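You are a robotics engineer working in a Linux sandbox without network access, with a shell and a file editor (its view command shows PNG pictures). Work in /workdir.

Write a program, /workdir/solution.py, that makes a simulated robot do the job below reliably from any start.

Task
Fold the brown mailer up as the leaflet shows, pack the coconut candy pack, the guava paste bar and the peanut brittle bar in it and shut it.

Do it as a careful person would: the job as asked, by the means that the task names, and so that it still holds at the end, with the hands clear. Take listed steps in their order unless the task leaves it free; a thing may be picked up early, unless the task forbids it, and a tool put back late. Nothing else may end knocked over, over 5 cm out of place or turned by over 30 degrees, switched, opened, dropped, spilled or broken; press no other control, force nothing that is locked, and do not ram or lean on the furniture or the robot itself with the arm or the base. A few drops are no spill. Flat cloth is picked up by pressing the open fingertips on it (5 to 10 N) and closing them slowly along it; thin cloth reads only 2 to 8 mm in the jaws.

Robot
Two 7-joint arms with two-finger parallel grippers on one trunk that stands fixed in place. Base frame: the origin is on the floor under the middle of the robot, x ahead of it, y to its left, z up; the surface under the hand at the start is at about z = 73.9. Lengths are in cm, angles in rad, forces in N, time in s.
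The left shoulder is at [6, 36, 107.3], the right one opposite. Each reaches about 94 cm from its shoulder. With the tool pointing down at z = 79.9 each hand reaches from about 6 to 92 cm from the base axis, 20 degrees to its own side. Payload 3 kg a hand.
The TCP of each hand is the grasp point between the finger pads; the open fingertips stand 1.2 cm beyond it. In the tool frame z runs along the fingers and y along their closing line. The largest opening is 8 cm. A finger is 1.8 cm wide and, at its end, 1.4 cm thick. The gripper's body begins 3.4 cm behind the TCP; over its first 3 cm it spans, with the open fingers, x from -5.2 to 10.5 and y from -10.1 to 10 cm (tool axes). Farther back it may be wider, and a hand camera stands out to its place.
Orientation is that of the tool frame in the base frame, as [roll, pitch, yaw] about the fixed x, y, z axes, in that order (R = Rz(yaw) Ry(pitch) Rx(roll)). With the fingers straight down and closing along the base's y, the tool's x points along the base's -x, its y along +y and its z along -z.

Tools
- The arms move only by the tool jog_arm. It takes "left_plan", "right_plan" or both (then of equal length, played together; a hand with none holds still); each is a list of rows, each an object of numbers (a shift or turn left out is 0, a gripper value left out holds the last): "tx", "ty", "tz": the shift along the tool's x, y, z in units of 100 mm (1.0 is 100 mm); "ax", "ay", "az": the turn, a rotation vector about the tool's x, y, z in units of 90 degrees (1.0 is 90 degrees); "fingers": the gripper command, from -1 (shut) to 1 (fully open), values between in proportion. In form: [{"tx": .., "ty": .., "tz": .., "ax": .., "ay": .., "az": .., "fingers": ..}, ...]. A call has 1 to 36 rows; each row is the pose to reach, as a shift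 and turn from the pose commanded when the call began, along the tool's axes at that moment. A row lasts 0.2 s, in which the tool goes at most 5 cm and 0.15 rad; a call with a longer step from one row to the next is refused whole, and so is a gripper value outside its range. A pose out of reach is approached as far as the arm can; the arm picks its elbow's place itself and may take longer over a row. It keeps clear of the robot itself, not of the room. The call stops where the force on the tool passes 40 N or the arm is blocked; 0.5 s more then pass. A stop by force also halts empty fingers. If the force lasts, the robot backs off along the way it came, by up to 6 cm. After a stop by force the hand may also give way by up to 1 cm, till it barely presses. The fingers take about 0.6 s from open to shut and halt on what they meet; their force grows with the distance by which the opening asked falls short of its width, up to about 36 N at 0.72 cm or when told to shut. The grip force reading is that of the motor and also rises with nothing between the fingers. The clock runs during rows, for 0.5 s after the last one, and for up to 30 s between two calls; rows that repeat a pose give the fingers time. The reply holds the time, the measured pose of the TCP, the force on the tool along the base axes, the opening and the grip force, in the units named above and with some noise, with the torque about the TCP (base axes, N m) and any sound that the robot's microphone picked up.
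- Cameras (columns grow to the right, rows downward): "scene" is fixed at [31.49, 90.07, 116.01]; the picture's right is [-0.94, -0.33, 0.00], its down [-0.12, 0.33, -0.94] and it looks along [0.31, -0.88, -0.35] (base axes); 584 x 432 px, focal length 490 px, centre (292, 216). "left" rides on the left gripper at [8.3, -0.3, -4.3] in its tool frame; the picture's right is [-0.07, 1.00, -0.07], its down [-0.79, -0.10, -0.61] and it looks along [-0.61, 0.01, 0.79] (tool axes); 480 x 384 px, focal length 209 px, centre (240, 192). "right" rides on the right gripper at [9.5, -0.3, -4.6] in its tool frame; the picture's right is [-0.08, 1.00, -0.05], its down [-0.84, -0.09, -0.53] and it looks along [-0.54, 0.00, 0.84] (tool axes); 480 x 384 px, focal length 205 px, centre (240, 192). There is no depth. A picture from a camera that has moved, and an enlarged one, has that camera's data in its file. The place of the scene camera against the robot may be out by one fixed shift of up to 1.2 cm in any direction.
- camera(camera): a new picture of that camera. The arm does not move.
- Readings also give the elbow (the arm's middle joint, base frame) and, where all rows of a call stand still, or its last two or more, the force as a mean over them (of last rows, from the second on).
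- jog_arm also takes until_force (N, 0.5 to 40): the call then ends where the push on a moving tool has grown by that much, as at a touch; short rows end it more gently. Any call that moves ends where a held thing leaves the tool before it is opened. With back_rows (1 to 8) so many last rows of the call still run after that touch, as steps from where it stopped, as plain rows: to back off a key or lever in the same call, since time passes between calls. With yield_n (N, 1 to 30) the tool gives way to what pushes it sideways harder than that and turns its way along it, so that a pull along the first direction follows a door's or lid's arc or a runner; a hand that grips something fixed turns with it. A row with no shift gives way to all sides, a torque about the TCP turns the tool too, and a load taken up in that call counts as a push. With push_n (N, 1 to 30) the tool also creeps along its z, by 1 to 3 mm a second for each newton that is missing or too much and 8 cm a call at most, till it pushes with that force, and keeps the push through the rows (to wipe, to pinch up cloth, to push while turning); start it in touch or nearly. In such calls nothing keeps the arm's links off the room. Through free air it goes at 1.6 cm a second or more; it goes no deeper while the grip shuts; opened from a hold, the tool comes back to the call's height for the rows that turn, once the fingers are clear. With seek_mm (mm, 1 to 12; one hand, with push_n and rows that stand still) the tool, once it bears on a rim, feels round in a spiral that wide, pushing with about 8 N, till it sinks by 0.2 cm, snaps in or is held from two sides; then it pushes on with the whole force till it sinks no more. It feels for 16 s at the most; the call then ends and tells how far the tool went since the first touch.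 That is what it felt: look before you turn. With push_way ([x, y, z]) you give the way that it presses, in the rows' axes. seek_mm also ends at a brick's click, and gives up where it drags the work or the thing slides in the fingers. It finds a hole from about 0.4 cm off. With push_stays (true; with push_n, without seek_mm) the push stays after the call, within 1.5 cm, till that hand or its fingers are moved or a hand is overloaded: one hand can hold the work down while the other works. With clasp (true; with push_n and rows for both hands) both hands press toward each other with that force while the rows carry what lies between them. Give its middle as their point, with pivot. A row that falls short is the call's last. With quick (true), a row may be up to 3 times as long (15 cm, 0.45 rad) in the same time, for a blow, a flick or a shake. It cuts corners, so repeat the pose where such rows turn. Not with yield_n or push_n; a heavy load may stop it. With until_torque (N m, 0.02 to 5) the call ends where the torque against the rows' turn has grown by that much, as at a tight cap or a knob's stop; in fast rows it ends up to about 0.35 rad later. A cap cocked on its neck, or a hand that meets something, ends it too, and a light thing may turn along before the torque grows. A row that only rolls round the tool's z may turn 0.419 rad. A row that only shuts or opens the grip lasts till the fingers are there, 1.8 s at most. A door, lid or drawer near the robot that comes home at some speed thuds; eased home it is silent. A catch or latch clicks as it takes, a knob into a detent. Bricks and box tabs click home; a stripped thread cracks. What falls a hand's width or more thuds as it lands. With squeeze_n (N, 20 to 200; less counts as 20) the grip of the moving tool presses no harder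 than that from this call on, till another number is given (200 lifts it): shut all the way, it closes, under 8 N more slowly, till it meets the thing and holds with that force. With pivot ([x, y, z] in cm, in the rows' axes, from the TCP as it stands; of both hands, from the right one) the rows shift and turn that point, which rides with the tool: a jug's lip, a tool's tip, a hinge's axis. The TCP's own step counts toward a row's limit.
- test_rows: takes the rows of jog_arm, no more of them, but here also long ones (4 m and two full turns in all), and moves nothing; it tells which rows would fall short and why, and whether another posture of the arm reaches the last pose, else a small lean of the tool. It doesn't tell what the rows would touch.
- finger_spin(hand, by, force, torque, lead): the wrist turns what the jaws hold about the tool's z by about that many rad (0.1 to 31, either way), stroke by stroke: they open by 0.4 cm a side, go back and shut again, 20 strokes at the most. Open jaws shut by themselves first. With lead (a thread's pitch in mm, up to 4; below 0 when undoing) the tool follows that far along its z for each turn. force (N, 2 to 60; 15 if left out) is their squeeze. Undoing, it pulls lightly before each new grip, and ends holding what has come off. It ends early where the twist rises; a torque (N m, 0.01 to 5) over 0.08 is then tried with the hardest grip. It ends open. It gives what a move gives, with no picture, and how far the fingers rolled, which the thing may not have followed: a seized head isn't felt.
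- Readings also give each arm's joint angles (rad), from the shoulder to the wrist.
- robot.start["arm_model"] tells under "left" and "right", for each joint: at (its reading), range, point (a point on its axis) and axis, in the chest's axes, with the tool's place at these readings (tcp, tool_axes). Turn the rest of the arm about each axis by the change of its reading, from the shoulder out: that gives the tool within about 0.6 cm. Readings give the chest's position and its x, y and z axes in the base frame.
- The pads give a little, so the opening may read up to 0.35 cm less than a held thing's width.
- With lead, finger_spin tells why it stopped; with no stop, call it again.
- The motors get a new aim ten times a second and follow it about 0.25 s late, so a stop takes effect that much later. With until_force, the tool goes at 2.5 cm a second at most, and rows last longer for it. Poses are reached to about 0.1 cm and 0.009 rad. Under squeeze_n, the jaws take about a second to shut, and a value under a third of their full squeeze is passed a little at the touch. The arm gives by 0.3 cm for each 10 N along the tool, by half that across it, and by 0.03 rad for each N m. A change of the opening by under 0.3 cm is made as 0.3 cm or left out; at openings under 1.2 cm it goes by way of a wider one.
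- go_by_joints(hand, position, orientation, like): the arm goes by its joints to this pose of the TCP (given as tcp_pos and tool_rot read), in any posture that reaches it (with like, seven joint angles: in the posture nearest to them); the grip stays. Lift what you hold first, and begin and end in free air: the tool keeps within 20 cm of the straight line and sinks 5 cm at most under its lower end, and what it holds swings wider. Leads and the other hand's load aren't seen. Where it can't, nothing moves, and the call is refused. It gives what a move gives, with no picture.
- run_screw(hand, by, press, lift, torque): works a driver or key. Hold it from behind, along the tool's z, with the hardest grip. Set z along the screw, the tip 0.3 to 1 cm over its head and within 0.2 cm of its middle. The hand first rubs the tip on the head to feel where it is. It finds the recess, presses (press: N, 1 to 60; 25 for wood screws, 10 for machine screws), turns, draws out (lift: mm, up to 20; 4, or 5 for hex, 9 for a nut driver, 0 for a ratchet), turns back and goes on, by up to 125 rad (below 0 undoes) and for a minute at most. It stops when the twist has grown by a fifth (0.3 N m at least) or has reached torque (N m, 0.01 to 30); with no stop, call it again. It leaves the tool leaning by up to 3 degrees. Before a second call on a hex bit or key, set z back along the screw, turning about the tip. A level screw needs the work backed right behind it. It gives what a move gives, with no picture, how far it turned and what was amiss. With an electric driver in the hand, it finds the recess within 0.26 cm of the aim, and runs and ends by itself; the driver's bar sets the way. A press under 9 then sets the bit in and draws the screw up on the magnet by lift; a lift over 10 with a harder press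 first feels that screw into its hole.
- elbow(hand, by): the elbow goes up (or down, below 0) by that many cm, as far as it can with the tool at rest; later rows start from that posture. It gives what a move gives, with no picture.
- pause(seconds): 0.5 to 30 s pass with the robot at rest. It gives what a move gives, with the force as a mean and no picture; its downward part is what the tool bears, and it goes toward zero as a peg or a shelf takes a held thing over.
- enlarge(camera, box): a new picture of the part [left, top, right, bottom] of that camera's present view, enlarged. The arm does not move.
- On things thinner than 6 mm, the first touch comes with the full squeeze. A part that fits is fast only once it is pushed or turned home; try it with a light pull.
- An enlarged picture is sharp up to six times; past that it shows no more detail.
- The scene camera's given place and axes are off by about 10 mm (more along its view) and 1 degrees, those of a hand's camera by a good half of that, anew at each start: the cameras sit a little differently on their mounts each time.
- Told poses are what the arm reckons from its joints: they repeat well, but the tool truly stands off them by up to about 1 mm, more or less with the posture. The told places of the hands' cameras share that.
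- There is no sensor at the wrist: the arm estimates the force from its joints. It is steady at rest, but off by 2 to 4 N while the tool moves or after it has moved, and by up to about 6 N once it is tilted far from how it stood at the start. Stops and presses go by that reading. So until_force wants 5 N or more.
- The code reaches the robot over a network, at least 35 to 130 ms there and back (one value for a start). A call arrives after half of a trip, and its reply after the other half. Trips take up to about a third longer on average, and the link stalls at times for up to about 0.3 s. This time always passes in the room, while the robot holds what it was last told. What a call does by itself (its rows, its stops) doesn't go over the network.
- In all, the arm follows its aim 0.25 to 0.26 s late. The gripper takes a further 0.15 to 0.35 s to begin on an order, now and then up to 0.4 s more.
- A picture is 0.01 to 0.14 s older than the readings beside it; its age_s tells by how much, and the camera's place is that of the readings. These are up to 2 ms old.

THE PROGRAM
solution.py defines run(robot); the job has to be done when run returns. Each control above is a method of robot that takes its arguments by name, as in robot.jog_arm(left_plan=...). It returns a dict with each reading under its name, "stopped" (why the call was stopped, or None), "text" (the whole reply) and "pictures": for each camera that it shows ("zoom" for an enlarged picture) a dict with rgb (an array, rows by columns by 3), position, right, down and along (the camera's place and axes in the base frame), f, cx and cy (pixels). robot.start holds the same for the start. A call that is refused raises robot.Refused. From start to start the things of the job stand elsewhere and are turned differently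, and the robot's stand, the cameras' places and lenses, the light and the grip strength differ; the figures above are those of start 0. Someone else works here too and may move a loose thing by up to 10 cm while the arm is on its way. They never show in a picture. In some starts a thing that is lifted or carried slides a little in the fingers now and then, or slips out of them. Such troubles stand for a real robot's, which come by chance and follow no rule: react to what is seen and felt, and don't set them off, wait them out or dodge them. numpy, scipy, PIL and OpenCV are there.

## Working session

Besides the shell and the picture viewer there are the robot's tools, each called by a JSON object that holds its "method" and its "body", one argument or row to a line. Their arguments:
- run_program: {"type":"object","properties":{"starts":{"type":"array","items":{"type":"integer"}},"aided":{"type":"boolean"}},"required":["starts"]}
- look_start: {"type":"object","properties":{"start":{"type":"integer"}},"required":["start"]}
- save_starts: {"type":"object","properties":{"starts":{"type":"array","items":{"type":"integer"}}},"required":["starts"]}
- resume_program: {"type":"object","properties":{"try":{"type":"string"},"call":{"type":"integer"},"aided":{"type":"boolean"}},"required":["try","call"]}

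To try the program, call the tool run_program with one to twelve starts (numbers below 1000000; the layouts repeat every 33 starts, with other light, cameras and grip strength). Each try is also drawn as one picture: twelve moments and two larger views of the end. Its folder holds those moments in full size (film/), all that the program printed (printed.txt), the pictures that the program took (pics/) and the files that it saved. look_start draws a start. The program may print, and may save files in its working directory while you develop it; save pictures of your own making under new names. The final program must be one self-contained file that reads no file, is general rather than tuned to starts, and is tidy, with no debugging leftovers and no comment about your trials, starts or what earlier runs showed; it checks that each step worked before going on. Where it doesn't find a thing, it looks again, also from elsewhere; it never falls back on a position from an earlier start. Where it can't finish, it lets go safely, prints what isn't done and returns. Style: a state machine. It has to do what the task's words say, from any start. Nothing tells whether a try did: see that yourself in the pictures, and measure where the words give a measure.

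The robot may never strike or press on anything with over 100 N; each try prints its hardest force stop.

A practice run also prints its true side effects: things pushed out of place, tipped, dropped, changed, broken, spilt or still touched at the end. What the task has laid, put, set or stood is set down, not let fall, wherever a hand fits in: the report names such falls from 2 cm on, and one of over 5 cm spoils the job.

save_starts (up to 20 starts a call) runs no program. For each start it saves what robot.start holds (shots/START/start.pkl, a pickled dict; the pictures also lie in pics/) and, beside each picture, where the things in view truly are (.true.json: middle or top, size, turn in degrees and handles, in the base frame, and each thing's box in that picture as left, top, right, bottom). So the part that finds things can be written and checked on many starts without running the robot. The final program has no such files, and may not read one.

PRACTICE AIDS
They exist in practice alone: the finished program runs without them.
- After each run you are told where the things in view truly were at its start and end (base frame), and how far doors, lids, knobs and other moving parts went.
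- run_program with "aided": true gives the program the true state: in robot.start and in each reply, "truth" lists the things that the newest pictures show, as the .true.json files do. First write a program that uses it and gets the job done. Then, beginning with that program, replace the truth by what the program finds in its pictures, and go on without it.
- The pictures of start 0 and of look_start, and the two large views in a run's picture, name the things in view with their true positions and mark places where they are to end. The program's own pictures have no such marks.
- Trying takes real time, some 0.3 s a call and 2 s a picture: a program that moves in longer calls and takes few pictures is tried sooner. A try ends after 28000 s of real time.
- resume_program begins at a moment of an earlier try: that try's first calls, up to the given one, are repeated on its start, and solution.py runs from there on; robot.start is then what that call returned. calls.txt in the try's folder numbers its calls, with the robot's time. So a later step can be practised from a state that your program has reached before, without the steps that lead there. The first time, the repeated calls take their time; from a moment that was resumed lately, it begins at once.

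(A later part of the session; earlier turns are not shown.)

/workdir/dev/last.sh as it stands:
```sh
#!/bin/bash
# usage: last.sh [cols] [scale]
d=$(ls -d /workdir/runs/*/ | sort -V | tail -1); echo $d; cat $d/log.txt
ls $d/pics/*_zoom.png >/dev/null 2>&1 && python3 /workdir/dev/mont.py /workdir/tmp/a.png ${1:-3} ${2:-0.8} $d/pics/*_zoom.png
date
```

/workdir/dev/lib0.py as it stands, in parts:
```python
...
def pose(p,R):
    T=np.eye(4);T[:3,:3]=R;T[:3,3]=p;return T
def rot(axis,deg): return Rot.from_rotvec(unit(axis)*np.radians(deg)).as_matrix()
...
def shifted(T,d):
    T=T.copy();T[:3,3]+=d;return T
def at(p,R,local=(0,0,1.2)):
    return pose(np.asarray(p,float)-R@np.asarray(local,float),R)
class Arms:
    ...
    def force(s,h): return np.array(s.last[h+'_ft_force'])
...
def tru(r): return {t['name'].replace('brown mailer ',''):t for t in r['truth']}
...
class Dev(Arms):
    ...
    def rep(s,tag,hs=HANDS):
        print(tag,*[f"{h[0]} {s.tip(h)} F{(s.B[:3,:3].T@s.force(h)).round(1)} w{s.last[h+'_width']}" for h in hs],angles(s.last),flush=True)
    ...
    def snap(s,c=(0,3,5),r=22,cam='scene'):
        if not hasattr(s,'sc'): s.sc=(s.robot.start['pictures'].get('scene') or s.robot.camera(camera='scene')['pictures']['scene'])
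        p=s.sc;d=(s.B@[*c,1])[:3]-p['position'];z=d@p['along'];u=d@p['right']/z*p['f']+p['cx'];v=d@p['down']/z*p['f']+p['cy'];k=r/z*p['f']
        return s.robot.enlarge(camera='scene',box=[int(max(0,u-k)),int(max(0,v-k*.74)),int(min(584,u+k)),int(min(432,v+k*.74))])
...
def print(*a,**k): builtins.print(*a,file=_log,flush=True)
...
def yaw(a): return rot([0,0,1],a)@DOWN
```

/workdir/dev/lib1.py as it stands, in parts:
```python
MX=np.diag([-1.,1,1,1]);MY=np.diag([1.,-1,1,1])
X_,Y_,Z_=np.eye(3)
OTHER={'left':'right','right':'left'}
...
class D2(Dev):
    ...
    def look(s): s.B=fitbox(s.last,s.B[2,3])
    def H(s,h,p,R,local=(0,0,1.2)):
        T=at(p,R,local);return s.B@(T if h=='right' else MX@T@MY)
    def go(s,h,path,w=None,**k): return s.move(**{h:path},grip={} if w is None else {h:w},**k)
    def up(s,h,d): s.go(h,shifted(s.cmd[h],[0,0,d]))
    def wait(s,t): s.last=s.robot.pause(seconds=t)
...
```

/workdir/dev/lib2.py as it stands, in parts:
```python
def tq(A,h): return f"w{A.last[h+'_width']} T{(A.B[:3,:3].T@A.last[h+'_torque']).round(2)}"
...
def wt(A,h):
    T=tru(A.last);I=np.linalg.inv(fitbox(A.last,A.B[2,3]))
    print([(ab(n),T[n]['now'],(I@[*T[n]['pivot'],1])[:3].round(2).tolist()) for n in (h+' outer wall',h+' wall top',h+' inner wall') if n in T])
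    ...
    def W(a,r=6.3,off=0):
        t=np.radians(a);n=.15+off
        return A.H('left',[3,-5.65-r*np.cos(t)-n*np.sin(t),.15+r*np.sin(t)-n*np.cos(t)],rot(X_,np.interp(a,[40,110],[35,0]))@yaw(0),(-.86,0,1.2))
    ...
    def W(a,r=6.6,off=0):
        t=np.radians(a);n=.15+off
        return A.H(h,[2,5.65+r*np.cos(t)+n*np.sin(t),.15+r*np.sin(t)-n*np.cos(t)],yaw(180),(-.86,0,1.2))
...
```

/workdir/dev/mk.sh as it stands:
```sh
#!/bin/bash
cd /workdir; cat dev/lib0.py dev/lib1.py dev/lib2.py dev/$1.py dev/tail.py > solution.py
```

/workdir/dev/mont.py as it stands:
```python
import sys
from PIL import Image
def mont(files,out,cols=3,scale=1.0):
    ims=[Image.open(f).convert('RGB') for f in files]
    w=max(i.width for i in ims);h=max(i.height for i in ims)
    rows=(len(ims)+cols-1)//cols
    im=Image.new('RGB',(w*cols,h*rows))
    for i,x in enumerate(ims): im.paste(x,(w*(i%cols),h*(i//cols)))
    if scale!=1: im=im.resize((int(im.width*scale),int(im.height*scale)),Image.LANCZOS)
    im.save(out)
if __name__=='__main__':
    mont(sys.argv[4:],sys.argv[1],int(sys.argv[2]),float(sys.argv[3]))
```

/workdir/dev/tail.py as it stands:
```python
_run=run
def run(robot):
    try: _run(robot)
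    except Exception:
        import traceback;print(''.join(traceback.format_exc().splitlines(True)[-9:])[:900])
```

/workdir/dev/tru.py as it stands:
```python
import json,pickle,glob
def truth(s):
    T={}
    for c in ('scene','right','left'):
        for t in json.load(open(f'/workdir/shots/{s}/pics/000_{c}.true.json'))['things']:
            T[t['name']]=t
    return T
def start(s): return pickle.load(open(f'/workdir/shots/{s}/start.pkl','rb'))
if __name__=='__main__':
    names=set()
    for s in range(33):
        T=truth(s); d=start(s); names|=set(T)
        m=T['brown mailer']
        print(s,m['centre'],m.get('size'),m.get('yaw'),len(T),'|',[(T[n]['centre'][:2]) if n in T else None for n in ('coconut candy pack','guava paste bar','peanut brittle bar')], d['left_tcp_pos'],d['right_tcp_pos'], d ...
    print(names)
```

View /workdir/start0/pics/000_scene.png

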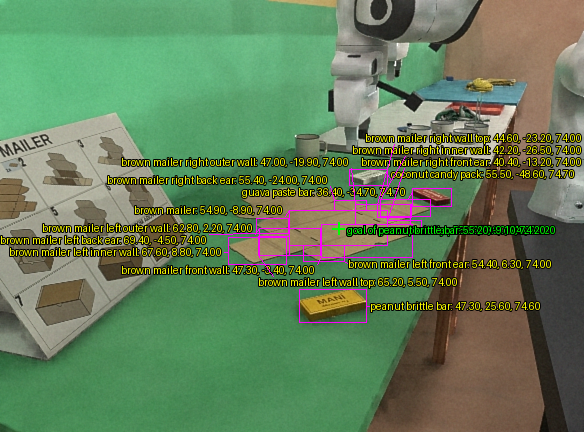

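```bash
cd /workdir && cat >> dev/lib2.py <<'E'
def LID(l): return pose([0,5.65,7.65],rot(X_,l))
def TUCK(l,t): return LID(l)@pose([0,0,10.97],rot(X_,t))
def HF(A,h,F,p,R,local=(0,0,1.2)):
    T=F@at(p,R,local);return A.B@(T if h=='right' else MX@T@MY)
def seat(A,h):
    G=lambda xo,w,z,t=0:A.H(h,[xo,-1,z],rot(Y_,t)@yaw(0),(0,-w/2,1.2))
    A.go(h,G(11.4,4,3.8),4);A.go(h,G(9.97,1,3.8));A.go(h,[A.cmd[h]],0)
    for t in (-3,-6,-9,0):
        A.go(h,G(9.97,A.last[h+'_width'],3.8,t),turn=.03);A.rep(f't{t} '+tq(A,h),[h])
    A.go(h,[A.cmd[h]],4);A.up(h,6);A.rep('open',[])
def lidback(A,h):
    K=lambda l,t,r=5:HF(A,h,TUCK(l,t),[4,0,r],yaw(90))
    A.go(h,[A.H(h,[14,-6,20],yaw(30)),A.H(h,[14,-6,28],yaw(70)),K(0,0,10),K(0,0)],8);A.rep('at',[h])
    A.go(h,[A.cmd[h]]*6,(8,1.3));A.go(h,[A.cmd[h]],0);A.rep('pinch '+tq(A,h))
    for a in (.25,.5,.75,1):
        A.go(h,[K(-88*b,108*b) for b in (a-.125,a)],step=2);A.rep(f'{a} '+tq(A,h))
    A.wait(4);A.snap((0,5,8),20)
    A.go(h,[K(-88*b,108*b) for b in (.85,.7,.56)],step=2);A.rep('back')
    A.go(h,[A.cmd[h]],5);A.go(h,K(-49,60,11));A.rep('rest',[])
E
cat > dev/e22.py <<'E'
def run(robot):
    A=D2(robot,73.885);A.cmd['right'][2,3]-=.2;A.rep('start')
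    seat(A,'left');lidback(A,'left');A.snap((0,5,8),20)
E
bash dev/mk.sh e22
```

```text
(no output)
```

{"method": "resume_program", "body": {
  "try": "057_start0",
  "call": 162,
  "aided": true
}}

```text
start 0: the program ran to its end; ended at 361 s after 23 calls; force stops 0; side effects: sweets box front is still touched; picture: runs/058_start0/film.png
truly, at the start (base frame, cm): brown mailer middle [54.9, -8.9, 74.0], turned -126.0 degrees; coconut candy pack middle [55.5, -48.6, 74.7]; brown mailer inside top [55.2, -9.1, 74.2], turned -126.0 degrees; guava paste bar middle [36.4, -34.7, 74.7], turned 133.0 degrees; peanut brittle bar middle [47.3, 25.6, 74.6], turned -139.0 degrees; brown mailer left front ear middle [54.4, 6.3, 74.0], turned to -0.0 degrees (shut 90.0, open 0.0); brown mailer front wall middle [47.3, -3.4, 74.0], turned to 0.0 degrees (shut 90.0, open 0.0); brown mailer left outer wall middle [62.8, 2.2, 74.0], turned to -0.0 degrees (shut 90.0, open 0.0); brown mailer left wall top middle [65.2, 5.5, 74.0], turned to 0.0 degrees (shut 90.0, open 0.0); brown mailer left inner wall middle [67.6, 8.8, 74.0], turned to 0.0 degrees (shut 90.0, open 0.0); brown mailer right front ear middle [40.4, -13.2, 74.0], turned to -0.0 degrees (shut 90.0, open 0.0); brown mailer right inner wall middle [42.2, -26.5, 74.0], turned to 0.0 degrees (shut 90.0, open 0.0); brown mailer right wall top middle [44.6, -23.2, 74.0], turned to 0.0 degrees (shut 90.0, open 0.0); brown mailer right back ear middle [55.4, -24.0, 74.0], turned to 0.0 degrees (shut 90.0, open 0.0); brown mailer left back ear middle [69.4, -4.5, 74.0], turned to 0.0 degrees (shut 90.0, open 0.0); brown mailer right outer wall middle [47.0, -19.9, 74.0], turned to -0.0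 degrees (shut 90.0, open 0.0)
truly, at the end (base frame, cm): brown mailer middle [42.3, -4.6, 74.0], turned -91.0 degrees; coconut candy pack middle [55.5, -48.6, 74.7]; brown mailer inside top [42.7, -4.6, 74.2], turned -91.0 degrees; peanut brittle bar middle [46.9, 25.9, 74.6], turned -145.0 degrees; brown mailer right inner wall middle [42.1, -13.7, 77.9], turned to 98.5 degrees (shut 90.0, open 0.0); brown mailer right wall top middle [42.1, -14.1, 81.6], turned to 80.9 degrees (shut 90.0, open 0.0); brown mailer right outer wall middle [42.1, -14.4, 77.8], turned to 89.7 degrees (shut 90.0, open 0.0); brown mailer front wall middle [36.7, -4.5, 77.8], turned to 90.3 degrees (shut 90.0, open 0.0); brown mailer right back ear middle [45.2, -14.2, 77.6], turned to 89.5 degrees (shut 90.0, open 0.0); brown mailer tuck flap middle [55.6, -4.9, 92.0], turned to 60.5 degrees (shut 90.0, open 0.0); brown mailer back wall middle [47.9, -4.7, 77.8], turned to 90.0 degrees (shut 90.0, open 0.0); brown mailer lid middle [52.1, -4.8, 85.1], turned to -49.5 degrees (shut 90.0, open 0.0); brown mailer right lid wing middle [51.8, -16.3, 85.1], turned to 0.6 degrees (shut 90.0, open 0.0); brown mailer left lid wing middle [52.3, 6.7, 85.1], turned to 0.3 degrees (shut 90.0, open 0.0); brown mailer left front ear middle [39.4, 5.0, 77.6], turned to 89.5 degrees (shut 90.0, open 0.0); brown mailer left inner wall middle [42.5, 4.5, 78.0], turned to 104.1 degrees (shut 90.0, open 0.0)
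truly, parts that move: brown mailer left front ear turns from 90 (shut) to 0 (open) degrees: -0 at the start, -0 to 150.9 on the way, 89.5 at the end; brown mailer front wall turns from 90 (shut) to 0 (open) degrees: 0 at the start, 0 to 90.4 on the way, 90.3 at the end; brown mailer left outer wall turns from 90 (shut) to 0 (open) degrees: -0 at the start, -0 to 90.3 on the way, 89.8 at the end; brown mailer left wall top turns from 90 (shut) to 0 (open) degrees: 0 at the start, 0 to 99.1 on the way, 75.2 at the end; brown mailer left inner wall turns from 90 (shut) to 0 (open) degrees: 0 at the start, 0 to 117.8 on the way, 104.1 at the end; brown mailer right front ear turns from 90 (shut) to 0 (open) degrees: -0 at the start, -0 to 89.5 on the way, 89.5 at the end; brown mailer right inner wall turns from 90 (shut) to 0 (open) degrees: 0 at the start, 0 to 98.6 on the way, 98.5 at the end; brown mailer right wall top turns from 90 (shut) to 0 (open) degrees: 0 at the start, 0 to 80.9 on the way, 80.9 at the end
```

```bash
cd /workdir && bash dev/last.sh 2 0.8
```

```text
/workdir/runs/058_start0/
start l[-9.6 -1.2  9.6]F[3 0 0] r[ 7.9 -5.7  4.7]F[ 1 -2  3] FW=90 LBE=90 LFE=90 LIW=101 LOW=90 LWT=78 RBE=90 RFE=90 RIW=98 ROW=90 RWT=81 | [ 0.  0. -0.] -0.0 t0
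   EXTRA {'heard': 'click, click'}
t-3 w0.96 T[-0.04 -0.52  0.03] l[-9.5 -1.   3.8]F[-2 -1 -1] BW=90 LWT=80 | [0.  0.  0.1] -0.1 t0 click, click
t-6 w1.01 T[ 0.3  -0.87  0.06] l[-9.5 -0.9  3.8]F[-4  1  2] LIW=99 | [0.  0.  0.1] -0.3 t0
t-9 w1.08 T[-0.07 -1.03  0.08] l[-9.5 -0.9  3.8]F[-8  0  4] LWT=82 | [0.1 0.  0.1] -0.4 t0
t0 w0.94 T[-0.1   0.03 -0.05] l[-9.5 -0.9  3.8]F[-2 -1  0] LIW=105 LWT=75 | [ 0.1  0.  -0. ] -0.1 t0
open | [-0.1 -0.1 -0. ] 0.2 t0
at l[-4.   5.7 23.5]F[-1 -3  1] | [-0.  -0.1 -0. ] 0.4 t0
pinch w0.29 T[ 0.14 -0.06  0.04] l[-4.   5.7 23.5]F[-1 -3  1] r[ 7.9 -5.7  4.7]F[-2 -2  1] | [-0.  -0.1 -0. ] 0.4 t0
0.25 w0.29 T[-0.12  0.04  0.1 ] l[-3.9  9.3 23. ]F[ 1 -4  7] r[ 7.9 -5.7  4.7]F[-1 -2  2] BW=85 lid=-12 TF=20 | [ 0.  0. -0.] -0.1 t0
0.5 w0.29 T[-0.14 -0.37  0.05] l[-3.9 12.5 20.8]F[-1 -1  6] r[ 7.9 -5.7  4.7]F[-2 -2  1] BW=86 lid=-37 TF=50 | [ 0.   0.1 -0. ] -0.2 t0
0.75 w0.29 T[-0.13 -0.12  0.12] l[-3.9 14.5 17.1]F[0 1 4] r[ 7.9 -5.7  4.7]F[ 0 -2  0] BW=88 lid=-63 TF=80 | [ 0.  0. -0.] -0.1 t0
1 w0.29 T[0.03 0.07 0.17] l[-4.  15.  12.8]F[ 0 -1  5] r[ 7.9 -5.7  4.7]F[ 1 -3  3] lid=-86 TF=107 | [ 0.  -0.1 -0. ] -0.1 t0
back l[-4.  13.  19.6]F[ 0 -2 -1] r[ 7.9 -5.7  4.7]F[ 0 -1  0] BW=90 lid=-50 TF=61 | [-0. -0. -0.] 0.2 t0
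rest | [-0.  -0.1 -0. ] 0.4 t0
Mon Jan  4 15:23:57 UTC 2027
```

```bash
cd /workdir && tail -3 runs/058_start0/calls.txt; cat >> dev/lib2.py <<'E'
def palm(A,h):
    G=lambda z:A.H(h,[9.5,-1,z],yaw(0))
    A.go(h,[A.H(h,[14,0,25],yaw(45)),G(10),G(3.8)],3)
    for z in (3.3,3.1,2.9,2.7): A.go(h,G(z),step=.15);A.rep(f'palm{z}',[h])
    A.up(h,7);A.rep('off',[]);wt(A,h)
def HOLD(A,h,z=4.9): return A.H(h,[7.6,-5.65,z],rot(Y_,15)@yaw(90))
def retilt(A,h):
    A.go(h,[A.cmd[h]],1.6);A.go(h,HOLD(A,h,5.1));A.go(h,[A.cmd[h]],0);A.go(h,HOLD(A,h),step=.1);A.rep('retilt',[h])
def pack(A,h,name,c,ang,k):
    z=A.B[2,3];sg=1 if h=='left' else -1
    if np.sin(np.radians(ang))*sg<0: ang+=180
    t=(15,4,0)[k];F=pose([*c,z],rot(Z_,ang));W=lambda dz:F@at([3.3,0,dz],rot(Y_,t)@yaw(90))
    P=lambda z:A.H(h,[4.3,.05,z],yaw(90))
    A.go(h,[A.H(h,[20,-3,16],yaw(90)),W(8),W(.6)],7.8);A.go(h,[A.cmd[h]],0,squeeze_n=20);w=A.last[h+'_width'];A.wait(1);f0=A.force(h)
    A.go(h,[W(8)]);A.wait(1);print('w',w,A.last[h+'_grip_force'],A.force(h)-f0,tru(A.last).get(name))
    A.go(h,[A.H(h,[20,-3,16],yaw(90)),A.H(h,[10,-2,14],yaw(90)),P(13)]);A.rep('over',[h])
    for z in (8,5,(3.4,3.4,4.3)[k]): A.go(h,P(z),step=.5);A.rep('down')
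    print(tru(A.last).get(name));A.snap((0,3,6),18)
    A.go(h,[A.cmd[h]],w+1.0,squeeze_n=200);A.rep('open');A.go(h,P(12),step=1);A.rep('out',[]);print(tru(A.last).get(name))
E
cat > dev/e23.py <<'E'
def run(robot):
    A=D2(robot,73.885);A.cmd['right'][2,3]-=.2;A.rep('start')
    palm(A,'left');retilt(A,'right');pack(A,'left','peanut brittle bar',(46.9,25.9),-145,0)
E
bash dev/mk.sh e23
```

```text
183 359.8 s jog_arm
184 360.9 s jog_arm
185 361.0 s enlarge
```

{"method": "resume_program", "body": {
  "try": "058_start0",
  "call": 184,
  "aided": true
}}

```text
start 0: the program ran to its end; ended at 398 s after 23 calls; force stops 0; side effects: sweets box front is still touched; picture: runs/059_start0/film.png
truly, at the start (base frame, cm): brown mailer middle [54.9, -8.9, 74.0], turned -126.0 degrees; coconut candy pack middle [55.5, -48.6, 74.7]; brown mailer inside top [55.2, -9.1, 74.2], turned -126.0 degrees; guava paste bar middle [36.4, -34.7, 74.7], turned 133.0 degrees; peanut brittle bar middle [47.3, 25.6, 74.6], turned -139.0 degrees; brown mailer left front ear middle [54.4, 6.3, 74.0], turned to -0.0 degrees (shut 90.0, open 0.0); brown mailer front wall middle [47.3, -3.4, 74.0], turned to 0.0 degrees (shut 90.0, open 0.0); brown mailer left outer wall middle [62.8, 2.2, 74.0], turned to -0.0 degrees (shut 90.0, open 0.0); brown mailer left wall top middle [65.2, 5.5, 74.0], turned to 0.0 degrees (shut 90.0, open 0.0); brown mailer left inner wall middle [67.6, 8.8, 74.0], turned to 0.0 degrees (shut 90.0, open 0.0); brown mailer right front ear middle [40.4, -13.2, 74.0], turned to -0.0 degrees (shut 90.0, open 0.0); brown mailer right inner wall middle [42.2, -26.5, 74.0], turned to 0.0 degrees (shut 90.0, open 0.0); brown mailer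 right wall top middle [44.6, -23.2, 74.0], turned to 0.0 degrees (shut 90.0, open 0.0); brown mailer right back ear middle [55.4, -24.0, 74.0], turned to 0.0 degrees (shut 90.0, open 0.0); brown mailer left back ear middle [69.4, -4.5, 74.0], turned to 0.0 degrees (shut 90.0, open 0.0); brown mailer right outer wall middle [47.0, -19.9, 74.0], turned to -0.0 degrees (shut 90.0, open 0.0)
truly, at the end (base frame, cm): brown mailer middle [42.2, -5.0, 74.0], turned -91.0 degrees; coconut candy pack middle [55.5, -48.6, 74.7]; peanut brittle bar middle [42.4, -3.2, 74.9], turned -90.0 degrees; brown mailer right wall top middle [42.1, -14.5, 81.6], turned to 80.9 degrees (shut 90.0, open 0.0); brown mailer right inner wall middle [42.1, -14.1, 77.9], turned to 98.5 degrees (shut 90.0, open 0.0); brown mailer right outer wall middle [42.1, -14.8, 77.8], turned to 89.7 degrees (shut 90.0, open 0.0); brown mailer left wall top middle [42.4, 4.6, 81.6], turned to 76.9 degrees (shut 90.0, open 0.0); brown mailer front wall middle [36.6, -4.9, 77.8], turned to 90.5 degrees (shut 90.0, open 0.0); brown mailer left inner wall middle [42.4, 4.2, 78.0], turned to 102.4 degrees (shut 90.0, open 0.0); brown mailer left outer wall middle [42.4, 4.9, 77.8], turned to 89.8 degrees (shut 90.0, open 0.0); brown mailer left front ear middle [39.3, 4.6, 77.6], turned to 89.5 degrees (shut 90.0, open 0.0); brown mailer lid middle [52.3, -5.1, 84.9], turned to -51.1 degrees (shut 90.0, open 0.0); brown mailer back wall middle [47.9, -5.0, 77.8], turned to 89.2 degrees (shut 90.0, open 0.0); brown mailer left lid wing middle [52.4, 6.4, 84.9], turned to 0.3 degrees (shut 90.0, open 0.0); brown mailer tuck flap middle [56.1, -5.2, 91.7], turned to 60.4 degrees (shut 90.0, open 0.0); brown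 mailer right lid wing middle [52.0, -16.6, 84.9], turned to 0.6 degrees (shut 90.0, open 0.0)
truly, parts that move: brown mailer left front ear turns from 90 (shut) to 0 (open) degrees: -0 at the start, -0 to 89.9 on the way, 89.5 at the end; brown mailer front wall turns from 90 (shut) to 0 (open) degrees: 0 at the start, 0 to 90.5 on the way, 90.5 at the end; brown mailer left outer wall turns from 90 (shut) to 0 (open) degrees: -0 at the start, -0 to 90.3 on the way, 89.8 at the end; brown mailer left wall top turns from 90 (shut) to 0 (open) degrees: 0 at the start, 0 to 81.7 on the way, 76.9 at the end; brown mailer left inner wall turns from 90 (shut) to 0 (open) degrees: 0 at the start, 0 to 105.1 on the way, 102.4 at the end; brown mailer right front ear turns from 90 (shut) to 0 (open) degrees: -0 at the start, -0 to -0 on the way, -0 at the end; brown mailer right inner wall turns from 90 (shut) to 0 (open) degrees: 0 at the start, 0 to 98.5 on the way, 98.5 at the end; brown mailer right wall top turns from 90 (shut) to 0 (open) degrees: 0 at the start, 0 to 80.9 on the way, 80.9 at the end
```

```bash
cd /workdir && bash dev/last.sh 2 0.8
```

```text
/workdir/runs/059_start0/
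start l[-3.9 11.9 25.5]F[ 0  0 -2] r[ 7.8 -5.7  4.6]F[ 0 -2  1] BW=90 FW=90 LFE=90 LIW=104 LOW=90 LWT=75 lid=-50 RIW=98 ROW=90 RWT=81 TF=60 | [ 0.  0. -0.] -0.0 t0
palm3.3 l[-9.5 -1.   3.4]F[-1  0  0] | [ 0.  0. -0.] -0.0 t0
palm3.1 l[-9.5 -1.   3.3]F[-2  0  3] | [ 0.  0. -0.] -0.0 t0
palm2.9 l[-9.5 -1.   3.3]F[-1 -1  8] | [ 0.  0. -0.] -0.0 t0
palm2.7 l[-9.5 -1.   3.3]F[-2 -3 12] LIW=102 LWT=77 | [ 0.  0. -0.] -0.0 t0
off | [ 0.  0. -0.] -0.0 t0
[('LOW', 89.8, [-9.8, 0.03, 0.11]), ('LWT', 76.8, [-9.9, 0.02, 7.61]), ('LIW', 102.5, [-9.2, 0.04, 7.81])]
retilt r[ 7.6 -5.6  5.2]F[ 2 -3  6] | [ 0.3 -0.  -0. ] 0.2 t0
w 4.51 17.3 [ 1.9  0.6 -2.8] {'name': 'peanut brittle bar', 'centre': [46.9, 25.9, 82.1], 'size': [9.9, 4.5, 1.5], 'yaw': -144.0, 'tilt': 0, 'foot_top_z': [81.3, 82.8]}
over l[-4.3  0.  13.1]F[ 1 -1  0] | [ 0.3 -0.  -0. ] 0.2 t0
down l[-4.4  0.   8.1]F[ 0 -1 -1] r[ 7.6 -5.7  5.1]F[-2 -1  4] | [ 0.3 -0.  -0. ] 0.2 t0
down l[-4.4  0.   5.2]F[ 0 -1  1] r[ 7.6 -5.7  5.1]F[-1 -1  3] lid=-61 | [ 0.3 -0.  -0. ] 0.3 t0
down l[-4.3  0.1  3.6]F[1 0 3] r[ 7.6 -5.7  5.1]F[ 0 -1  3] lid=-82 | [ 0.3 -0.  -0. ] 0.3 t0
{'name': 'peanut brittle bar', 'centre': [42.5, -3.5, 76.6], 'size': [9.9, 4.5, 1.5], 'yaw': -90.0, 'tilt': 15, 'foot_top_z': [74.6, 78.7]}
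open l[-4.3  0.   3.6]F[0 0 3] r[ 7.6 -5.7  5.1]F[ 1 -3  8] | [ 0.3 -0.  -0. ] 0.3 t0
out lid=-51 | [ 0.4 -0.  -0. ] 0.3 t0
{'name': 'peanut brittle bar', 'centre': [42.5, -3.2, 74.9], 'size': [9.9, 4.5, 1.5], 'yaw': -90.0, 'tilt': 0, 'foot_top_z': [74.2, 75.7]}
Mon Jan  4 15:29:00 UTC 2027
```

```bash
cd /workdir && tail -1 runs/059_start0/calls.txt; cat >> dev/lib2.py <<'E'
def seat(A,h):
    G=lambda xo,w,z,t=0:A.H(h,[xo,-1,z],rot(Y_,t)@yaw(0),(0,-w/2,1.2))
    A.go(h,[A.H(h,[14,-4,14],yaw(60)),G(11.4,4,11),G(11.4,4,3.8)],4);A.go(h,[A.cmd[h]]*4,(4,1.3));A.go(h,[A.cmd[h]],0)
    for t in (-2,-4,-6):
        A.go(h,G(9.97,A.last[h+'_width'],3.8,t),turn=.03);A.rep(f't{t} '+tq(A,h),[h])
    A.go(h,[A.cmd[h]],4);A.up(h,6);A.rep('open',[]);wt(A,h)
def wing(A,h,lam=-50,wc=1.3,hold=5):
    W=5;F=LID(lam)
    def S(x,y,s=6.6,ly=0,roll=0):
        R=rot(X_,roll)@rot(Y_,75)@yaw(-90);return HF(A,h,F,[x,y,s],R,(0,ly*np.sign(R[1,1]),1.2))
    def E(a,r,roll):
        t=np.radians(a);p=np.array([8.7,0])+r*np.array([np.cos(t),-np.sin(t)])+.15*np.array([np.sin(t),np.cos(t)])
        return S(p[0]+.2,p[1],6.6,-(W/2+(1.4 if a<=90 else 0)),roll)
    A.go(h,[A.H(h,[22,-1,16],yaw(-25)),A.H(h,[24,6,14],rot(Y_,35)@yaw(-60)),S(20,6,7.5,0,30),S(13.5,6,7.5,0,30)],W);A.rep('at',[h])
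    for p in ((0,5,22),(25,5.3,15),(45,5.5,8),(70,5.4,0),(90,5.1,0),(105,3.5,0),(120,3.4,0),(135,3.5,0)): A.go(h,E(*p),step=1.2);A.rep(str(p[0]),[])
    ya=.4
    A.go(h,S(5.2,ya,6.6,W/2));A.rep('in',[h])
    for w in (3.6,2.4,wc): A.go(h,[S(5.2,ya,6.6,w/2)],w,step=.2);A.rep('sq '+tq(A,h),[h])
    A.wait(hold)
    for w in (3.4,): A.go(h,[S(5.2,ya,6.6,w/2)],w,step=.2);A.rep('op '+tq(A,h),[h])
    A.go(h,[S(9,ya,6.6,w/2)],step=.8);A.rep('out',[])
    A.go(h,[S(20,ya,6.6,w/2),A.H(h,[24,6,14],rot(Y_,35)@yaw(-60)),A.H(h,[22,-3,16],yaw(0))],step=2.5);A.rep('rest',[])
def handover(A,h):
    o=OTHER[h];R=rot(Y_,15)@yaw(90);P=lambda h,d:A.H(h,[7.6,-5.65,5.1],R,(0,0,1.2+d))
    A.go(h,[A.H(h,[18,-8,15],yaw(60)),P(h,5),P(h,0)],3);A.go(h,[A.cmd[h]]*3,(3,1.3));A.go(h,[A.cmd[h]],0);A.rep('pinch '+tq(A,h))
    A.go(o,[A.cmd[o]],3);A.go(o,[P(o,5),A.H(o,[20,-8,15],yaw(60))]);A.go(h,shifted(A.cmd[h],[0,0,-.2]),step=.1);A.rep('held',[h])
E
cat > dev/e24.py <<'E'
def run(robot):
    A=D2(robot,73.885);A.cmd['right'][2,3]-=.2;A.rep('start')
    seat(A,'left');wing(A,'left');handover(A,'left');A.look()
    pack(A,'right','guava paste bar',(40,-48.1),180,1);pack(A,'right','coconut candy pack',(55.5,-48.6),61.8,2);wing(A,'right');A.snap((0,3,8),20)
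E
bash dev/mk.sh e24
```

```text
207 397.9 s jog_arm
```

{"method": "resume_program", "body": {
  "try": "059_start0",
  "call": 207,
  "aided": true
}}

```text
start 0: the program ran to its end; ended at 471 s after 38 calls; force stops 1, the hardest at 42 N; side effects: sweets box front is still touched; sweets guava is still touched; sweets box flap is still touched; picture: runs/060_start0/film.png
truly, at the start (base frame, cm): brown mailer middle [54.9, -8.9, 74.0], turned -126.0 degrees; coconut candy pack middle [55.5, -48.6, 74.7]; brown mailer inside top [55.2, -9.1, 74.2], turned -126.0 degrees; guava paste bar middle [36.4, -34.7, 74.7], turned 133.0 degrees; peanut brittle bar middle [47.3, 25.6, 74.6], turned -139.0 degrees; brown mailer left front ear middle [54.4, 6.3, 74.0], turned to -0.0 degrees (shut 90.0, open 0.0); brown mailer front wall middle [47.3, -3.4, 74.0], turned to 0.0 degrees (shut 90.0, open 0.0); brown mailer left outer wall middle [62.8, 2.2, 74.0], turned to -0.0 degrees (shut 90.0, open 0.0); brown mailer left wall top middle [65.2, 5.5, 74.0], turned to 0.0 degrees (shut 90.0, open 0.0); brown mailer left inner wall middle [67.6, 8.8, 74.0], turned to 0.0 degrees (shut 90.0, open 0.0); brown mailer right front ear middle [40.4, -13.2, 74.0], turned to -0.0 degrees (shut 90.0, open 0.0); brown mailer right inner wall middle [42.2, -26.5, 74.0], turned to 0.0 degrees (shut 90.0, open 0.0); brown mailer right wall top middle [44.6, -23.2, 74.0], turned to 0.0 degrees (shut 90.0, open 0.0); brown mailer right back ear middle [55.4, -24.0, 74.0], turned to 0.0 degrees (shut 90.0, open 0.0); brown mailer left back ear middle [69.4, -4.5, 74.0], turned to 0.0 degrees (shut 90.0, open 0.0); brown mailer right outer wall middle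 [47.0, -19.9, 74.0], turned to -0.0 degrees (shut 90.0, open 0.0)
truly, at the end (base frame, cm): brown mailer middle [43.7, -2.7, 74.4], turned -77.0 degrees; coconut candy pack middle [55.5, -48.6, 74.7]; brown mailer inside top [44.1, -2.6, 74.6], turned -77.0 degrees; guava paste bar middle [44.0, -6.1, 84.5], turned 85.0 degrees; peanut brittle bar middle [43.7, -0.5, 75.3], turned -74.0 degrees; brown mailer left front ear middle [38.6, 6.0, 77.7], turned to 89.5 degrees (shut 90.0, open 0.0); brown mailer right wall top middle [46.0, -11.7, 82.3], turned to 81.0 degrees (shut 90.0, open 0.0); brown mailer left wall top middle [41.6, 6.8, 81.6], turned to 93.4 degrees (shut 90.0, open 0.0); brown mailer left inner wall middle [41.7, 6.3, 77.9], turned to 86.1 degrees (shut 90.0, open 0.0); brown mailer left outer wall middle [41.5, 7.0, 77.9], turned to 89.7 degrees (shut 90.0, open 0.0); brown mailer right inner wall middle [45.9, -11.4, 78.7], turned to 98.4 degrees (shut 90.0, open 0.0); brown mailer right outer wall middle [46.1, -12.1, 78.5], turned to 89.7 degrees (shut 90.0, open 0.0); brown mailer front wall middle [38.3, -3.8, 78.2], turned to 91.0 degrees (shut 90.0, open 0.0); brown mailer right lid wing middle [54.0, -11.6, 87.2], turned to 0.6 degrees (shut 90.0, open 0.0); brown mailer lid middle [51.4, -0.4, 86.9], turned to -22.8 degrees (shut 90.0, open 0.0); brown mailer back wall middle [49.3, -1.2, 78.1], turned to 90.1 degrees (shut 90.0, open 0.0)
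truly, parts that move: brown mailer left front ear turns from 90 (shut) to 0 (open) degrees: -0 at the start, -0 to 89.5 on the way, 89.5 at the end; brown mailer front wall turns from 90 (shut) to 0 (open) degrees: 0 at the start, 0 to 91 on the way, 91 at the end; brown mailer left outer wall turns from 90 (shut) to 0 (open) degrees: -0 at the start, -0 to 90.3 on the way, 89.7 at the end; brown mailer left wall top turns from 90 (shut) to 0 (open) degrees: 0 at the start, 0 to 93.6 on the way, 93.4 at the end; brown mailer left inner wall turns from 90 (shut) to 0 (open) degrees: 0 at the start, 0 to 104.1 on the way, 86.1 at the end; brown mailer right front ear turns from 90 (shut) to 0 (open) degrees: -0 at the start, -0 to -0 on the way, -0 at the end; brown mailer right inner wall turns from 90 (shut) to 0 (open) degrees: 0 at the start, 0 to 98.5 on the way, 98.4 at the end; brown mailer right wall top turns from 90 (shut) to 0 (open) degrees: 0 at the start, 0 to 81 on the way, 81 at the end
```

```bash
cd /workdir && bash dev/last.sh 3 0.7
```

```text
/workdir/runs/060_start0/
start l[-4.7  0.1 12.1]F[ 0 -2  0] r[ 7.2 -5.7  5.1]F[-1 -1  0] BW=89 FW=90 LIW=102 LOW=90 LWT=77 lid=-51 RIW=98 ROW=90 RWT=81 TF=60 | [ 0.  0. -0.] -0.0 t0
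t-2 w0.94 T[-0.22 -0.5  -0.09] l[-9.5 -0.9  3.9]F[-3  0  1] | [ 0.  0. -0.] -0.1 t0
t-4 w0.96 T[-0.21 -0.77 -0.11] l[-9.5 -0.9  3.9]F[-2  0  1] | [0.  0.  0.1] -0.1 t0
t-6 w1.01 T[-0.29 -0.81 -0.02] l[-9.5 -0.9  3.9]F[-4  1  2] LWT=78 | [0.  0.  0.1] -0.1 t0
open LIW=101 | [ 0.  0. -0.] -0.1 t0
[('LOW', 89.7, [-9.88, -0.02, 0.11]), ('LWT', 78.4, [-9.88, -0.02, 7.61]), ('LIW', 101.0, [-9.18, -0.01, 7.81])]
at l[-13.4  15.3   8. ]F[-3 -3 -1] | [ 0.  0. -0.] -0.1 t0
0 LLW=2 lid=-45 | [ 0.  0. -0.] -0.1 t0
25 LLW=4 lid=-34 | [0.  0.  0.1] -0.3 t0
45 BW=91 LLW=9 lid=-26 | [0.  0.1 0.2] -0.3 t1
70 LLW=6 lid=-14 | [0.  0.1 0.2] -0.1 t1
90 lid=-11 | [0.  0.1 0.1] -0.3 t1
105 | [ 0.  0. -0.] -0.0 t0
120 | [ 0.  -0.1 -0. ] 0.2 t0
135 lid=-7 | [ 0.  -0.1 -0. ] -0.2 t0
in l[-5.2  9.4 13.5]F[-2 -1 -2] LLW=3 lid=-2 | [ 0.  -0.1 -0. ] 0.0 t0
sq w3.6 T[-0.17 -0.57  0.13] l[-5.2  9.9 13. ]F[-3 -2  0] | [-0.  -0.1 -0. ] 0.0 t0
sq w2.4 T[-0.04 -0.41  0.19] l[-5.2 10.3 12.6]F[-1 -3 -1] | [-0.  -0.1 -0. ] 0.1 t0
sq w1.32 T[-0.23 -0.35  0.21] l[-5.2 10.7 12.2]F[-2 -3  1] | [-0.  -0.1 -0. ] 0.1 t0
op w3.41 T[-0.05 -0.39  0.04] l[-5.1 10.  12.9]F[-1 -2 -1] | [ 0.  -0.1 -0. ] 0.3 t0
out lid=-12 | [ 0.  -0.1 -0. ] 0.2 t0
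rest LLW=1 lid=-17 | [ 0.  0. -0.] -0.1 t0
pinch w0.29 T[ 0.03 -0.43 -0.09] l[-7.6 -5.6  5.2]F[ 2 -1 -1] r[ 7.1 -5.7  5.1]F[-5 -2  3] LIW=86 LWT=94 | [-0.1 -0.  -0. ] -0.1 t0
held l[-7.6 -5.6  5.2]F[ 0 -1  6] | [-0.1  0.  -0. ] -0.0 t0
w 4.27 20.1 [ 0.4 -1.2 -1.8] {'name': 'guava paste bar', 'centre': [39.9, -48.1, 82.1], 'size': [9.7, 4.6, 1.6], 'yaw': 180.0, 'tilt': 0, 'foot_top_z': [81.3, 82.9]}
over r[ 4.4  0.4 13.3]F[11  3  1] lid=-19 TF=95 | [-1.4  2.   1.3] 14.5 t8
   STOP stopped in row 10 (right hand): the force on the tool passed its limit at 42 N (the readings are from after the stop); the commanded pose is now the measured one []
    for z in (8,5,(3.4,3.4,4.3)[k]): A.go(h,P(z),step=.5);A.rep('down')
                                     ~~~~^^^^^^^^^^^^^^^^
  File "solution.py", line 113, in go
    def go(s,h,path,w=None,**k): return s.move(**{h:path},grip={} if w is None else {h:w},**k)
                                        ~~~~~~^^^^^^^^^^^^^^^^^^^^^^^^^^^^^^^^^^^^^^^^^^^^^^^^
  File "solution.py", line 57, in move
    if 'until_force' not in kw and 'push_n' not in kw: raise RuntimeError('stopped')
                                                       ^^^^^^^^^^^^^^^^^^^^^^^^^^^^^
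RuntimeError: stopped

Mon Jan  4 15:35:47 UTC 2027
```

```bash
cd /workdir && cat >> dev/lib2.py <<'E'
def palm(A,h):
    G=lambda z:A.H(h,[9.5,-1,z],yaw(0))
    A.go(h,[A.H(h,[14,-4,14],yaw(60)),G(10),G(3.8)],3)
    for z in (2.8,2.6,2.4,2.2): A.go(h,G(z),step=.15);A.rep(f'palm{z}',[h])
    A.up(h,7);A.rep('off',[]);wt(A,h)
def wing(A,h,lam=-50,wc=1.3,hold=5):
    W=5;F=LID(lam)
    P=lambda a,r=4.6:HF(A,h,F@pose([8.7,0,0],rot(Z_,-a)),[r,0,6.4],rot(Y_,75)@yaw(-90))
    def S(x,y,s=6.6,ly=0,roll=0):
        R=rot(X_,roll)@rot(Y_,75)@yaw(-90);return HF(A,h,F,[x,y,s],R,(0,ly*np.sign(R[1,1]),1.2))
    def E(a,r,roll):
        t=np.radians(a);p=np.array([8.7,0])+r*np.array([np.cos(t),-np.sin(t)])+.15*np.array([np.sin(t),np.cos(t)])
        return S(p[0]+.2,p[1],6.6,-(W/2+(1.4 if a<=90 else 0)),roll)
    A.go(h,[A.H(h,[22,-1,16],yaw(-25)),A.H(h,[24,6,14],rot(Y_,35)@yaw(-60)),P(0,10),P(0)],W);A.rep('at',[h])
    A.go(h,[A.cmd[h]]*4,(W,1.3));A.go(h,[A.cmd[h]],0);A.rep('pinch '+tq(A,h),[h])
    A.go(h,[P(a) for a in range(15,106,15)]);A.rep('105');A.wait(3)
    A.go(h,[P(a) for a in (90,75,60)]);A.go(h,[A.cmd[h]],W);A.go(h,[P(60,8.5),E(50,11,8),E(30,9,15),E(30,5.5,15)]);A.rep('pre',[h])
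    for p in ((45,5.5,8),(70,5.4,0),(90,5.1,0),(105,3.5,0),(120,3.4,0),(135,3.5,0)): A.go(h,E(*p),step=1.2);A.rep(str(p[0]),[])
    ya=.4
    A.go(h,S(5.2,ya,6.6,W/2));A.rep('in',[h])
    for w in (3.6,2.4,wc): A.go(h,[S(5.2,ya,6.6,w/2)],w,step=.2);A.rep('sq '+tq(A,h),[h])
    A.wait(hold)
    for w in (3.4,): A.go(h,[S(5.2,ya,6.6,w/2)],w,step=.2);A.rep('op '+tq(A,h),[h])
    A.go(h,[S(9,ya,6.6,w/2)],step=.8);A.rep('out',[])
    A.go(h,[S(20,ya,6.6,w/2),A.H(h,[24,6,14],rot(Y_,35)@yaw(-60)),A.H(h,[22,-3,16],yaw(0))],step=2.5);A.rep('rest',[])
E
cat > dev/e24.py <<'E'
def run(robot):
    A=D2(robot,73.885);A.cmd['right'][2,3]-=.2;A.rep('start')
    palm(A,'left');wing(A,'left');A.snap((0,3,8),20)
E
bash dev/mk.sh e24
```

```text
(no output)
```

{"method": "resume_program", "body": {
  "try": "059_start0",
  "call": 207,
  "aided": true
}}

```text
start 0: the program ran to its end; ended at 421 s after 10 calls; force stops 0; side effects: sweets box front is still touched; sweets box left dust is still touched; picture: runs/061_start0/film.png
truly, at the start (base frame, cm): brown mailer middle [54.9, -8.9, 74.0], turned -126.0 degrees; coconut candy pack middle [55.5, -48.6, 74.7]; brown mailer inside top [55.2, -9.1, 74.2], turned -126.0 degrees; guava paste bar middle [36.4, -34.7, 74.7], turned 133.0 degrees; peanut brittle bar middle [47.3, 25.6, 74.6], turned -139.0 degrees; brown mailer left front ear middle [54.4, 6.3, 74.0], turned to -0.0 degrees (shut 90.0, open 0.0); brown mailer front wall middle [47.3, -3.4, 74.0], turned to 0.0 degrees (shut 90.0, open 0.0); brown mailer left outer wall middle [62.8, 2.2, 74.0], turned to -0.0 degrees (shut 90.0, open 0.0); brown mailer left wall top middle [65.2, 5.5, 74.0], turned to 0.0 degrees (shut 90.0, open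 0.0); brown mailer left inner wall middle [67.6, 8.8, 74.0], turned to 0.0 degrees (shut 90.0, open 0.0); brown mailer right front ear middle [40.4, -13.2, 74.0], turned to -0.0 degrees (shut 90.0, open 0.0); brown mailer right inner wall middle [42.2, -26.5, 74.0], turned to 0.0 degrees (shut 90.0, open 0.0); brown mailer right wall top middle [44.6, -23.2, 74.0], turned to 0.0 degrees (shut 90.0, open 0.0); brown mailer right back ear middle [55.4, -24.0, 74.0], turned to 0.0 degrees (shut 90.0, open 0.0); brown mailer left back ear middle [69.4, -4.5, 74.0], turned to 0.0 degrees (shut 90.0, open 0.0); brown mailer right outer wall middle [47.0, -19.9, 74.0], turned to -0.0 degrees (shut 90.0, open 0.0)
truly, at the end (base frame, cm): brown mailer middle [42.3, -5.0, 74.0], turned -91.0 degrees; coconut candy pack middle [55.5, -48.6, 74.7]; brown mailer left lid wing middle [50.3, 3.4, 87.2], turned to 93.7 degrees (shut 90.0, open 0.0); brown mailer right front ear middle [39.0, -14.4, 77.6], turned to 89.5 degrees (shut 90.0, open 0.0); brown mailer right wall top middle [42.1, -14.5, 81.6], turned to 81.0 degrees (shut 90.0, open 0.0); brown mailer right inner wall middle [42.1, -14.1, 77.9], turned to 98.4 degrees (shut 90.0, open 0.0); brown mailer right outer wall middle [42.1, -14.8, 77.8], turned to 89.7 degrees (shut 90.0, open 0.0); brown mailer front wall middle [36.6, -4.9, 77.8], turned to 90.3 degrees (shut 90.0, open 0.0); brown mailer right back ear middle [45.2, -14.5, 77.6], turned to 89.5 degrees (shut 90.0, open 0.0); brown mailer lid middle [52.0, -5.1, 85.1], turned to -50.5 degrees (shut 90.0, open 0.0); brown mailer tuck flap middle [55.6, -5.2, 92.0], turned to 60.3 degrees (shut 90.0, open 0.0); brown mailer left wall top middle [42.4,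 4.6, 81.5], turned to 88.6 degrees (shut 90.0, open 0.0); brown mailer back wall middle [47.9, -5.1, 77.8], turned to 90.7 degrees (shut 90.0, open 0.0); brown mailer left inner wall middle [42.4, 4.2, 77.9], turned to 90.9 degrees (shut 90.0, open 0.0); brown mailer left outer wall middle [42.4, 4.9, 77.8], turned to 89.6 degrees (shut 90.0, open 0.0); brown mailer right lid wing middle [51.7, -16.6, 85.1], turned to 0.6 degrees (shut 90.0, open 0.0)
truly, parts that move: brown mailer left front ear turns from 90 (shut) to 0 (open) degrees: -0 at the start, -0 to -0 on the way, -0 at the end; brown mailer front wall turns from 90 (shut) to 0 (open) degrees: 0 at the start, 0 to 90.7 on the way, 90.3 at the end; brown mailer left outer wall turns from 90 (shut) to 0 (open) degrees: -0 at the start, -0 to 90.3 on the way, 89.6 at the end; brown mailer left wall top turns from 90 (shut) to 0 (open) degrees: 0 at the start, 0 to 89.6 on the way, 88.6 at the end; brown mailer left inner wall turns from 90 (shut) to 0 (open) degrees: 0 at the start, 0 to 102.4 on the way, 90.9 at the end; brown mailer right front ear turns from 90 (shut) to 0 (open) degrees: -0 at the start, -0 to 89.5 on the way, 89.5 at the end; brown mailer right inner wall turns from 90 (shut) to 0 (open) degrees: 0 at the start, 0 to 98.5 on the way, 98.4 at the end; brown mailer right wall top turns from 90 (shut) to 0 (open) degrees: 0 at the start, 0 to 81 on the way, 81 at the end
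```

```bash
cd /workdir && bash dev/last.sh 3 0.7
```

```text
/workdir/runs/061_start0/
start l[-4.7  0.1 12.1]F[ 0 -2  0] r[ 7.2 -5.7  5.1]F[-1 -1  0] BW=89 FW=90 LIW=102 LOW=90 LWT=77 lid=-51 RBE=90 RFE=90 RIW=98 ROW=90 RWT=81 TF=60 | [ 0.  0. -0.] -0.0 t0
palm2.8 l[-9.4 -0.9  3.3]F[-1 -5  9] | [ 0.  0. -0.] -0.1 t0
palm2.6 l[-9.3 -0.9  3.2]F[-1 -5 11] LIW=95 LWT=85 | [ 0.  0. -0.] -0.1 t0
palm2.4 l[-9.4 -0.9  3.2]F[-2 -7 16] LIW=91 LWT=90 | [ 0.  0. -0.] -0.1 t0
palm2.2 l[-9.4 -0.9  3.2]F[-2 -8 22] | [ 0.  0. -0.] -0.1 t0
off | [ 0.  0. -0.] -0.1 t0
[('LOW', 89.6, [-9.88, 0.0, 0.11]), ('LWT', 88.6, [-9.88, 0.0, 7.61]), ('LIW', 90.8, [-9.18, 0.01, 7.71])]
at l[-13.2  10.6  11.9]F[-2 -1 -2] | [ 0.  0. -0.] -0.0 t0
pinch w0.29 T[ 0.04 -0.37  0.16] l[-13.2  10.6  11.9]F[-2 -1 -1] lid=-50 | [0.  0.  0.1] -0.1 t0
   EXTRA {'left hand out of reach, approached as far as the arm can': 'row 13 (row 13: joint 5, 6 at its end (1 is at the shoulder); short by 0.5 cm and 0.07 rad)'}
   STOP None ['left hand out of reach, approached as far as the arm can']
    A.go(h,[P(a) for a in range(15,106,15)]);A.rep('105');A.wait(3)
    ~~~~^^^^^^^^^^^^^^^^^^^^^^^^^^^^^^^^^^^^
  File "solution.py", line 113, in go
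    def go(s,h,path,w=None,**k): return s.move(**{h:path},grip={} if w is None else {h:w},**k)
                                        ~~~~~~^^^^^^^^^^^^^^^^^^^^^^^^^^^^^^^^^^^^^^^^^^^^^^^^
  File "solution.py", line 57, in move
    if 'until_force' not in kw and 'push_n' not in kw: raise RuntimeError('stopped')
                                                       ^^^^^^^^^^^^^^^^^^^^^^^^^^^^^
RuntimeError: stopped

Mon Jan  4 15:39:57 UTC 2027
```

```bash
cd /workdir && cat dev/kin.py; python3 - <<'E'
import sys;sys.path.insert(0,'dev')
from tru import *
s=start(0);m=s['arm_model']
print(m.keys() if isinstance(m,dict) else m);print(m['left'])
print([k for k in s])
E
cat > dev/e25.py <<'E'
def run(robot):
    A=D2(robot,73.885);A.cmd['right'][2,3]-=.2;h='left';F=LID(-50)
    P=lambda a,r=4.6:shifted(HF(A,h,F@pose([8.7,0,0],rot(Z_,-a)),[r,0,6.4],rot(Y_,75)@yaw(-90)),[0,12,0])
    for T in [A.H(h,[22,-1,16],yaw(-25)),A.H(h,[30,6,14],rot(Y_,35)@yaw(-60))]+[P(a) for a in range(0,106,15)]:
        A.go(h,T);print(np.array(A.last['left_joint angles']),A.last['left_elbow'])
E
bash dev/mk.sh e25
```

```text
import numpy as np,pickle
from scipy.spatial.transform import Rotation as Rot
def rv(a,q):
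    K=np.array([[0,-a[2],a[1]],[a[2],0,-a[0]],[-a[1],a[0],0]]);return np.eye(3)+np.sin(q)*K+(1-np.cos(q))*K@K
class Kin:
    def __init__(s,start,h):
        m=start['arm_model'][h];C=np.array(start['chest axes']).T;c=np.array(start['chest position'])
        s.q0=np.array(m['at']);s.lim=np.array(m['range']);s.p=np.array(m['point'])@C.T+c;s.a=np.array(m['axis'])@C.T;s.a/=np.linalg.norm(s.a,axis=1)[:,None]
        s.tcp=C@m['tcp']+c;s.R=C@np.array(m['tool_axes']).T
    def fk(s,q):
        R=np.eye(3);t=np.zeros(3);P=[];A=[]
        for i in range(7):
            P.append(R@s.p[i]+t);A.append(R@s.a[i]);Ri=rv(s.a[i],q[i]-s.q0[i]);t=R@(s.p[i]-Ri@s.p[i])+t;R=R@Ri
        T=np.eye(4);T[:3,:3]=R@s.R;T[:3,3]=R@s.tcp+t
        return T,np.array(P),np.array(A)
    def ik(s,G,q,n=40):
        q=q.copy();mid=s.lim.mean(1);half=(s.lim[:,1]-s.lim[:,0])/2
        for _ in range(n):
            T,P,A=s.fk(q);e=np.r_[(G[:3,3]-T[:3,3])/30,Rot.from_matrix(G[:3,:3]@T[:3,:3].T).as_rotvec()]
            J=np.vstack([np.cross(A,T[:3,3]-P).T/30,A.T]);u=(q-mid)/half
            Ji=J.T@np.linalg.inv(J@J.T+1e-3*np.eye(6));dq=Ji@e-(np.eye(7)-Ji@J)@(u**9)*.3
            q=np.clip(q+dq*min(1,.3/max(abs(dq).max(),1e-9)),s.lim[:,0],s.lim[:,1])
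            if abs(dq).max()<2e-3:break
        T=s.fk(q)[0]
        return q,np.linalg.norm(G[:3,3]-T[:3,3])+10*Rot.from_matrix(G[:3,:3]@T[:3,:3].T).magnitude()
    def margin(s,q):
        m=np.minimum(q-s.lim[:,0],s.lim[:,1]-q);return m.min(),int(m.argmin())+1
dict_keys(['left', 'right'])
{'at': [0.52796, 0.02862, 0.08709, 2.29703, -0.00349, 0.81647, 0.61872], 'range': [[-2.86234, 2.86234], [-1.72788, 1.72788], [-2.86234, 2.86234], [0.10472, 3.03687], [-2.86234, 2.86234], [-0.57596, 3.12414], [-3.64774, 2.07694]], 'point': [[6.0, 36.0, 0.0], [6.0, 36.0, 0.0], [6.78, 35.54, 31.59], [13.52, 30.78, 31.35], [40.95, 11.34, 11.05], [40.95, 11.34, 11.05], [48.12, 6.25, 0.35]], 'axis': [[0.0, 0.0, -1.0], [0.5038, 0.8638, 0.0], [-0.0248, 0.0144, -0.9996], [0.577, 0.8167, -0.0025], [-0.5939, 0.4217, 0.6852], [0.579, 0.8153, 0.0001], [0.0003, -0.0003, 1.0]], 'slides': [False, False, False, False, False, False, False], 'tcp': [48.12, 6.25, -9.65], 'tool_axes': [[-1.0, -0.0012, 0.0003], [-0.0012, 1.0, 0.0003], [-0.0003, 0.0003, -1.0]]}
['stopped', 'text', 't', 'left_tcp_pos', 'left_tool_rot', 'left_ft_force', 'left_torque', 'left_width', 'left_grip_force', 'left_joint angles', 'left_elbow', 'right_tcp_pos', 'right_tool_rot', 'right_ft_force', 'right_torque', 'right_width', 'right_grip_force', 'right_joint angles', 'right_elbow', 'chest position', 'chest axes', 'pictures', 'arm_model']
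```

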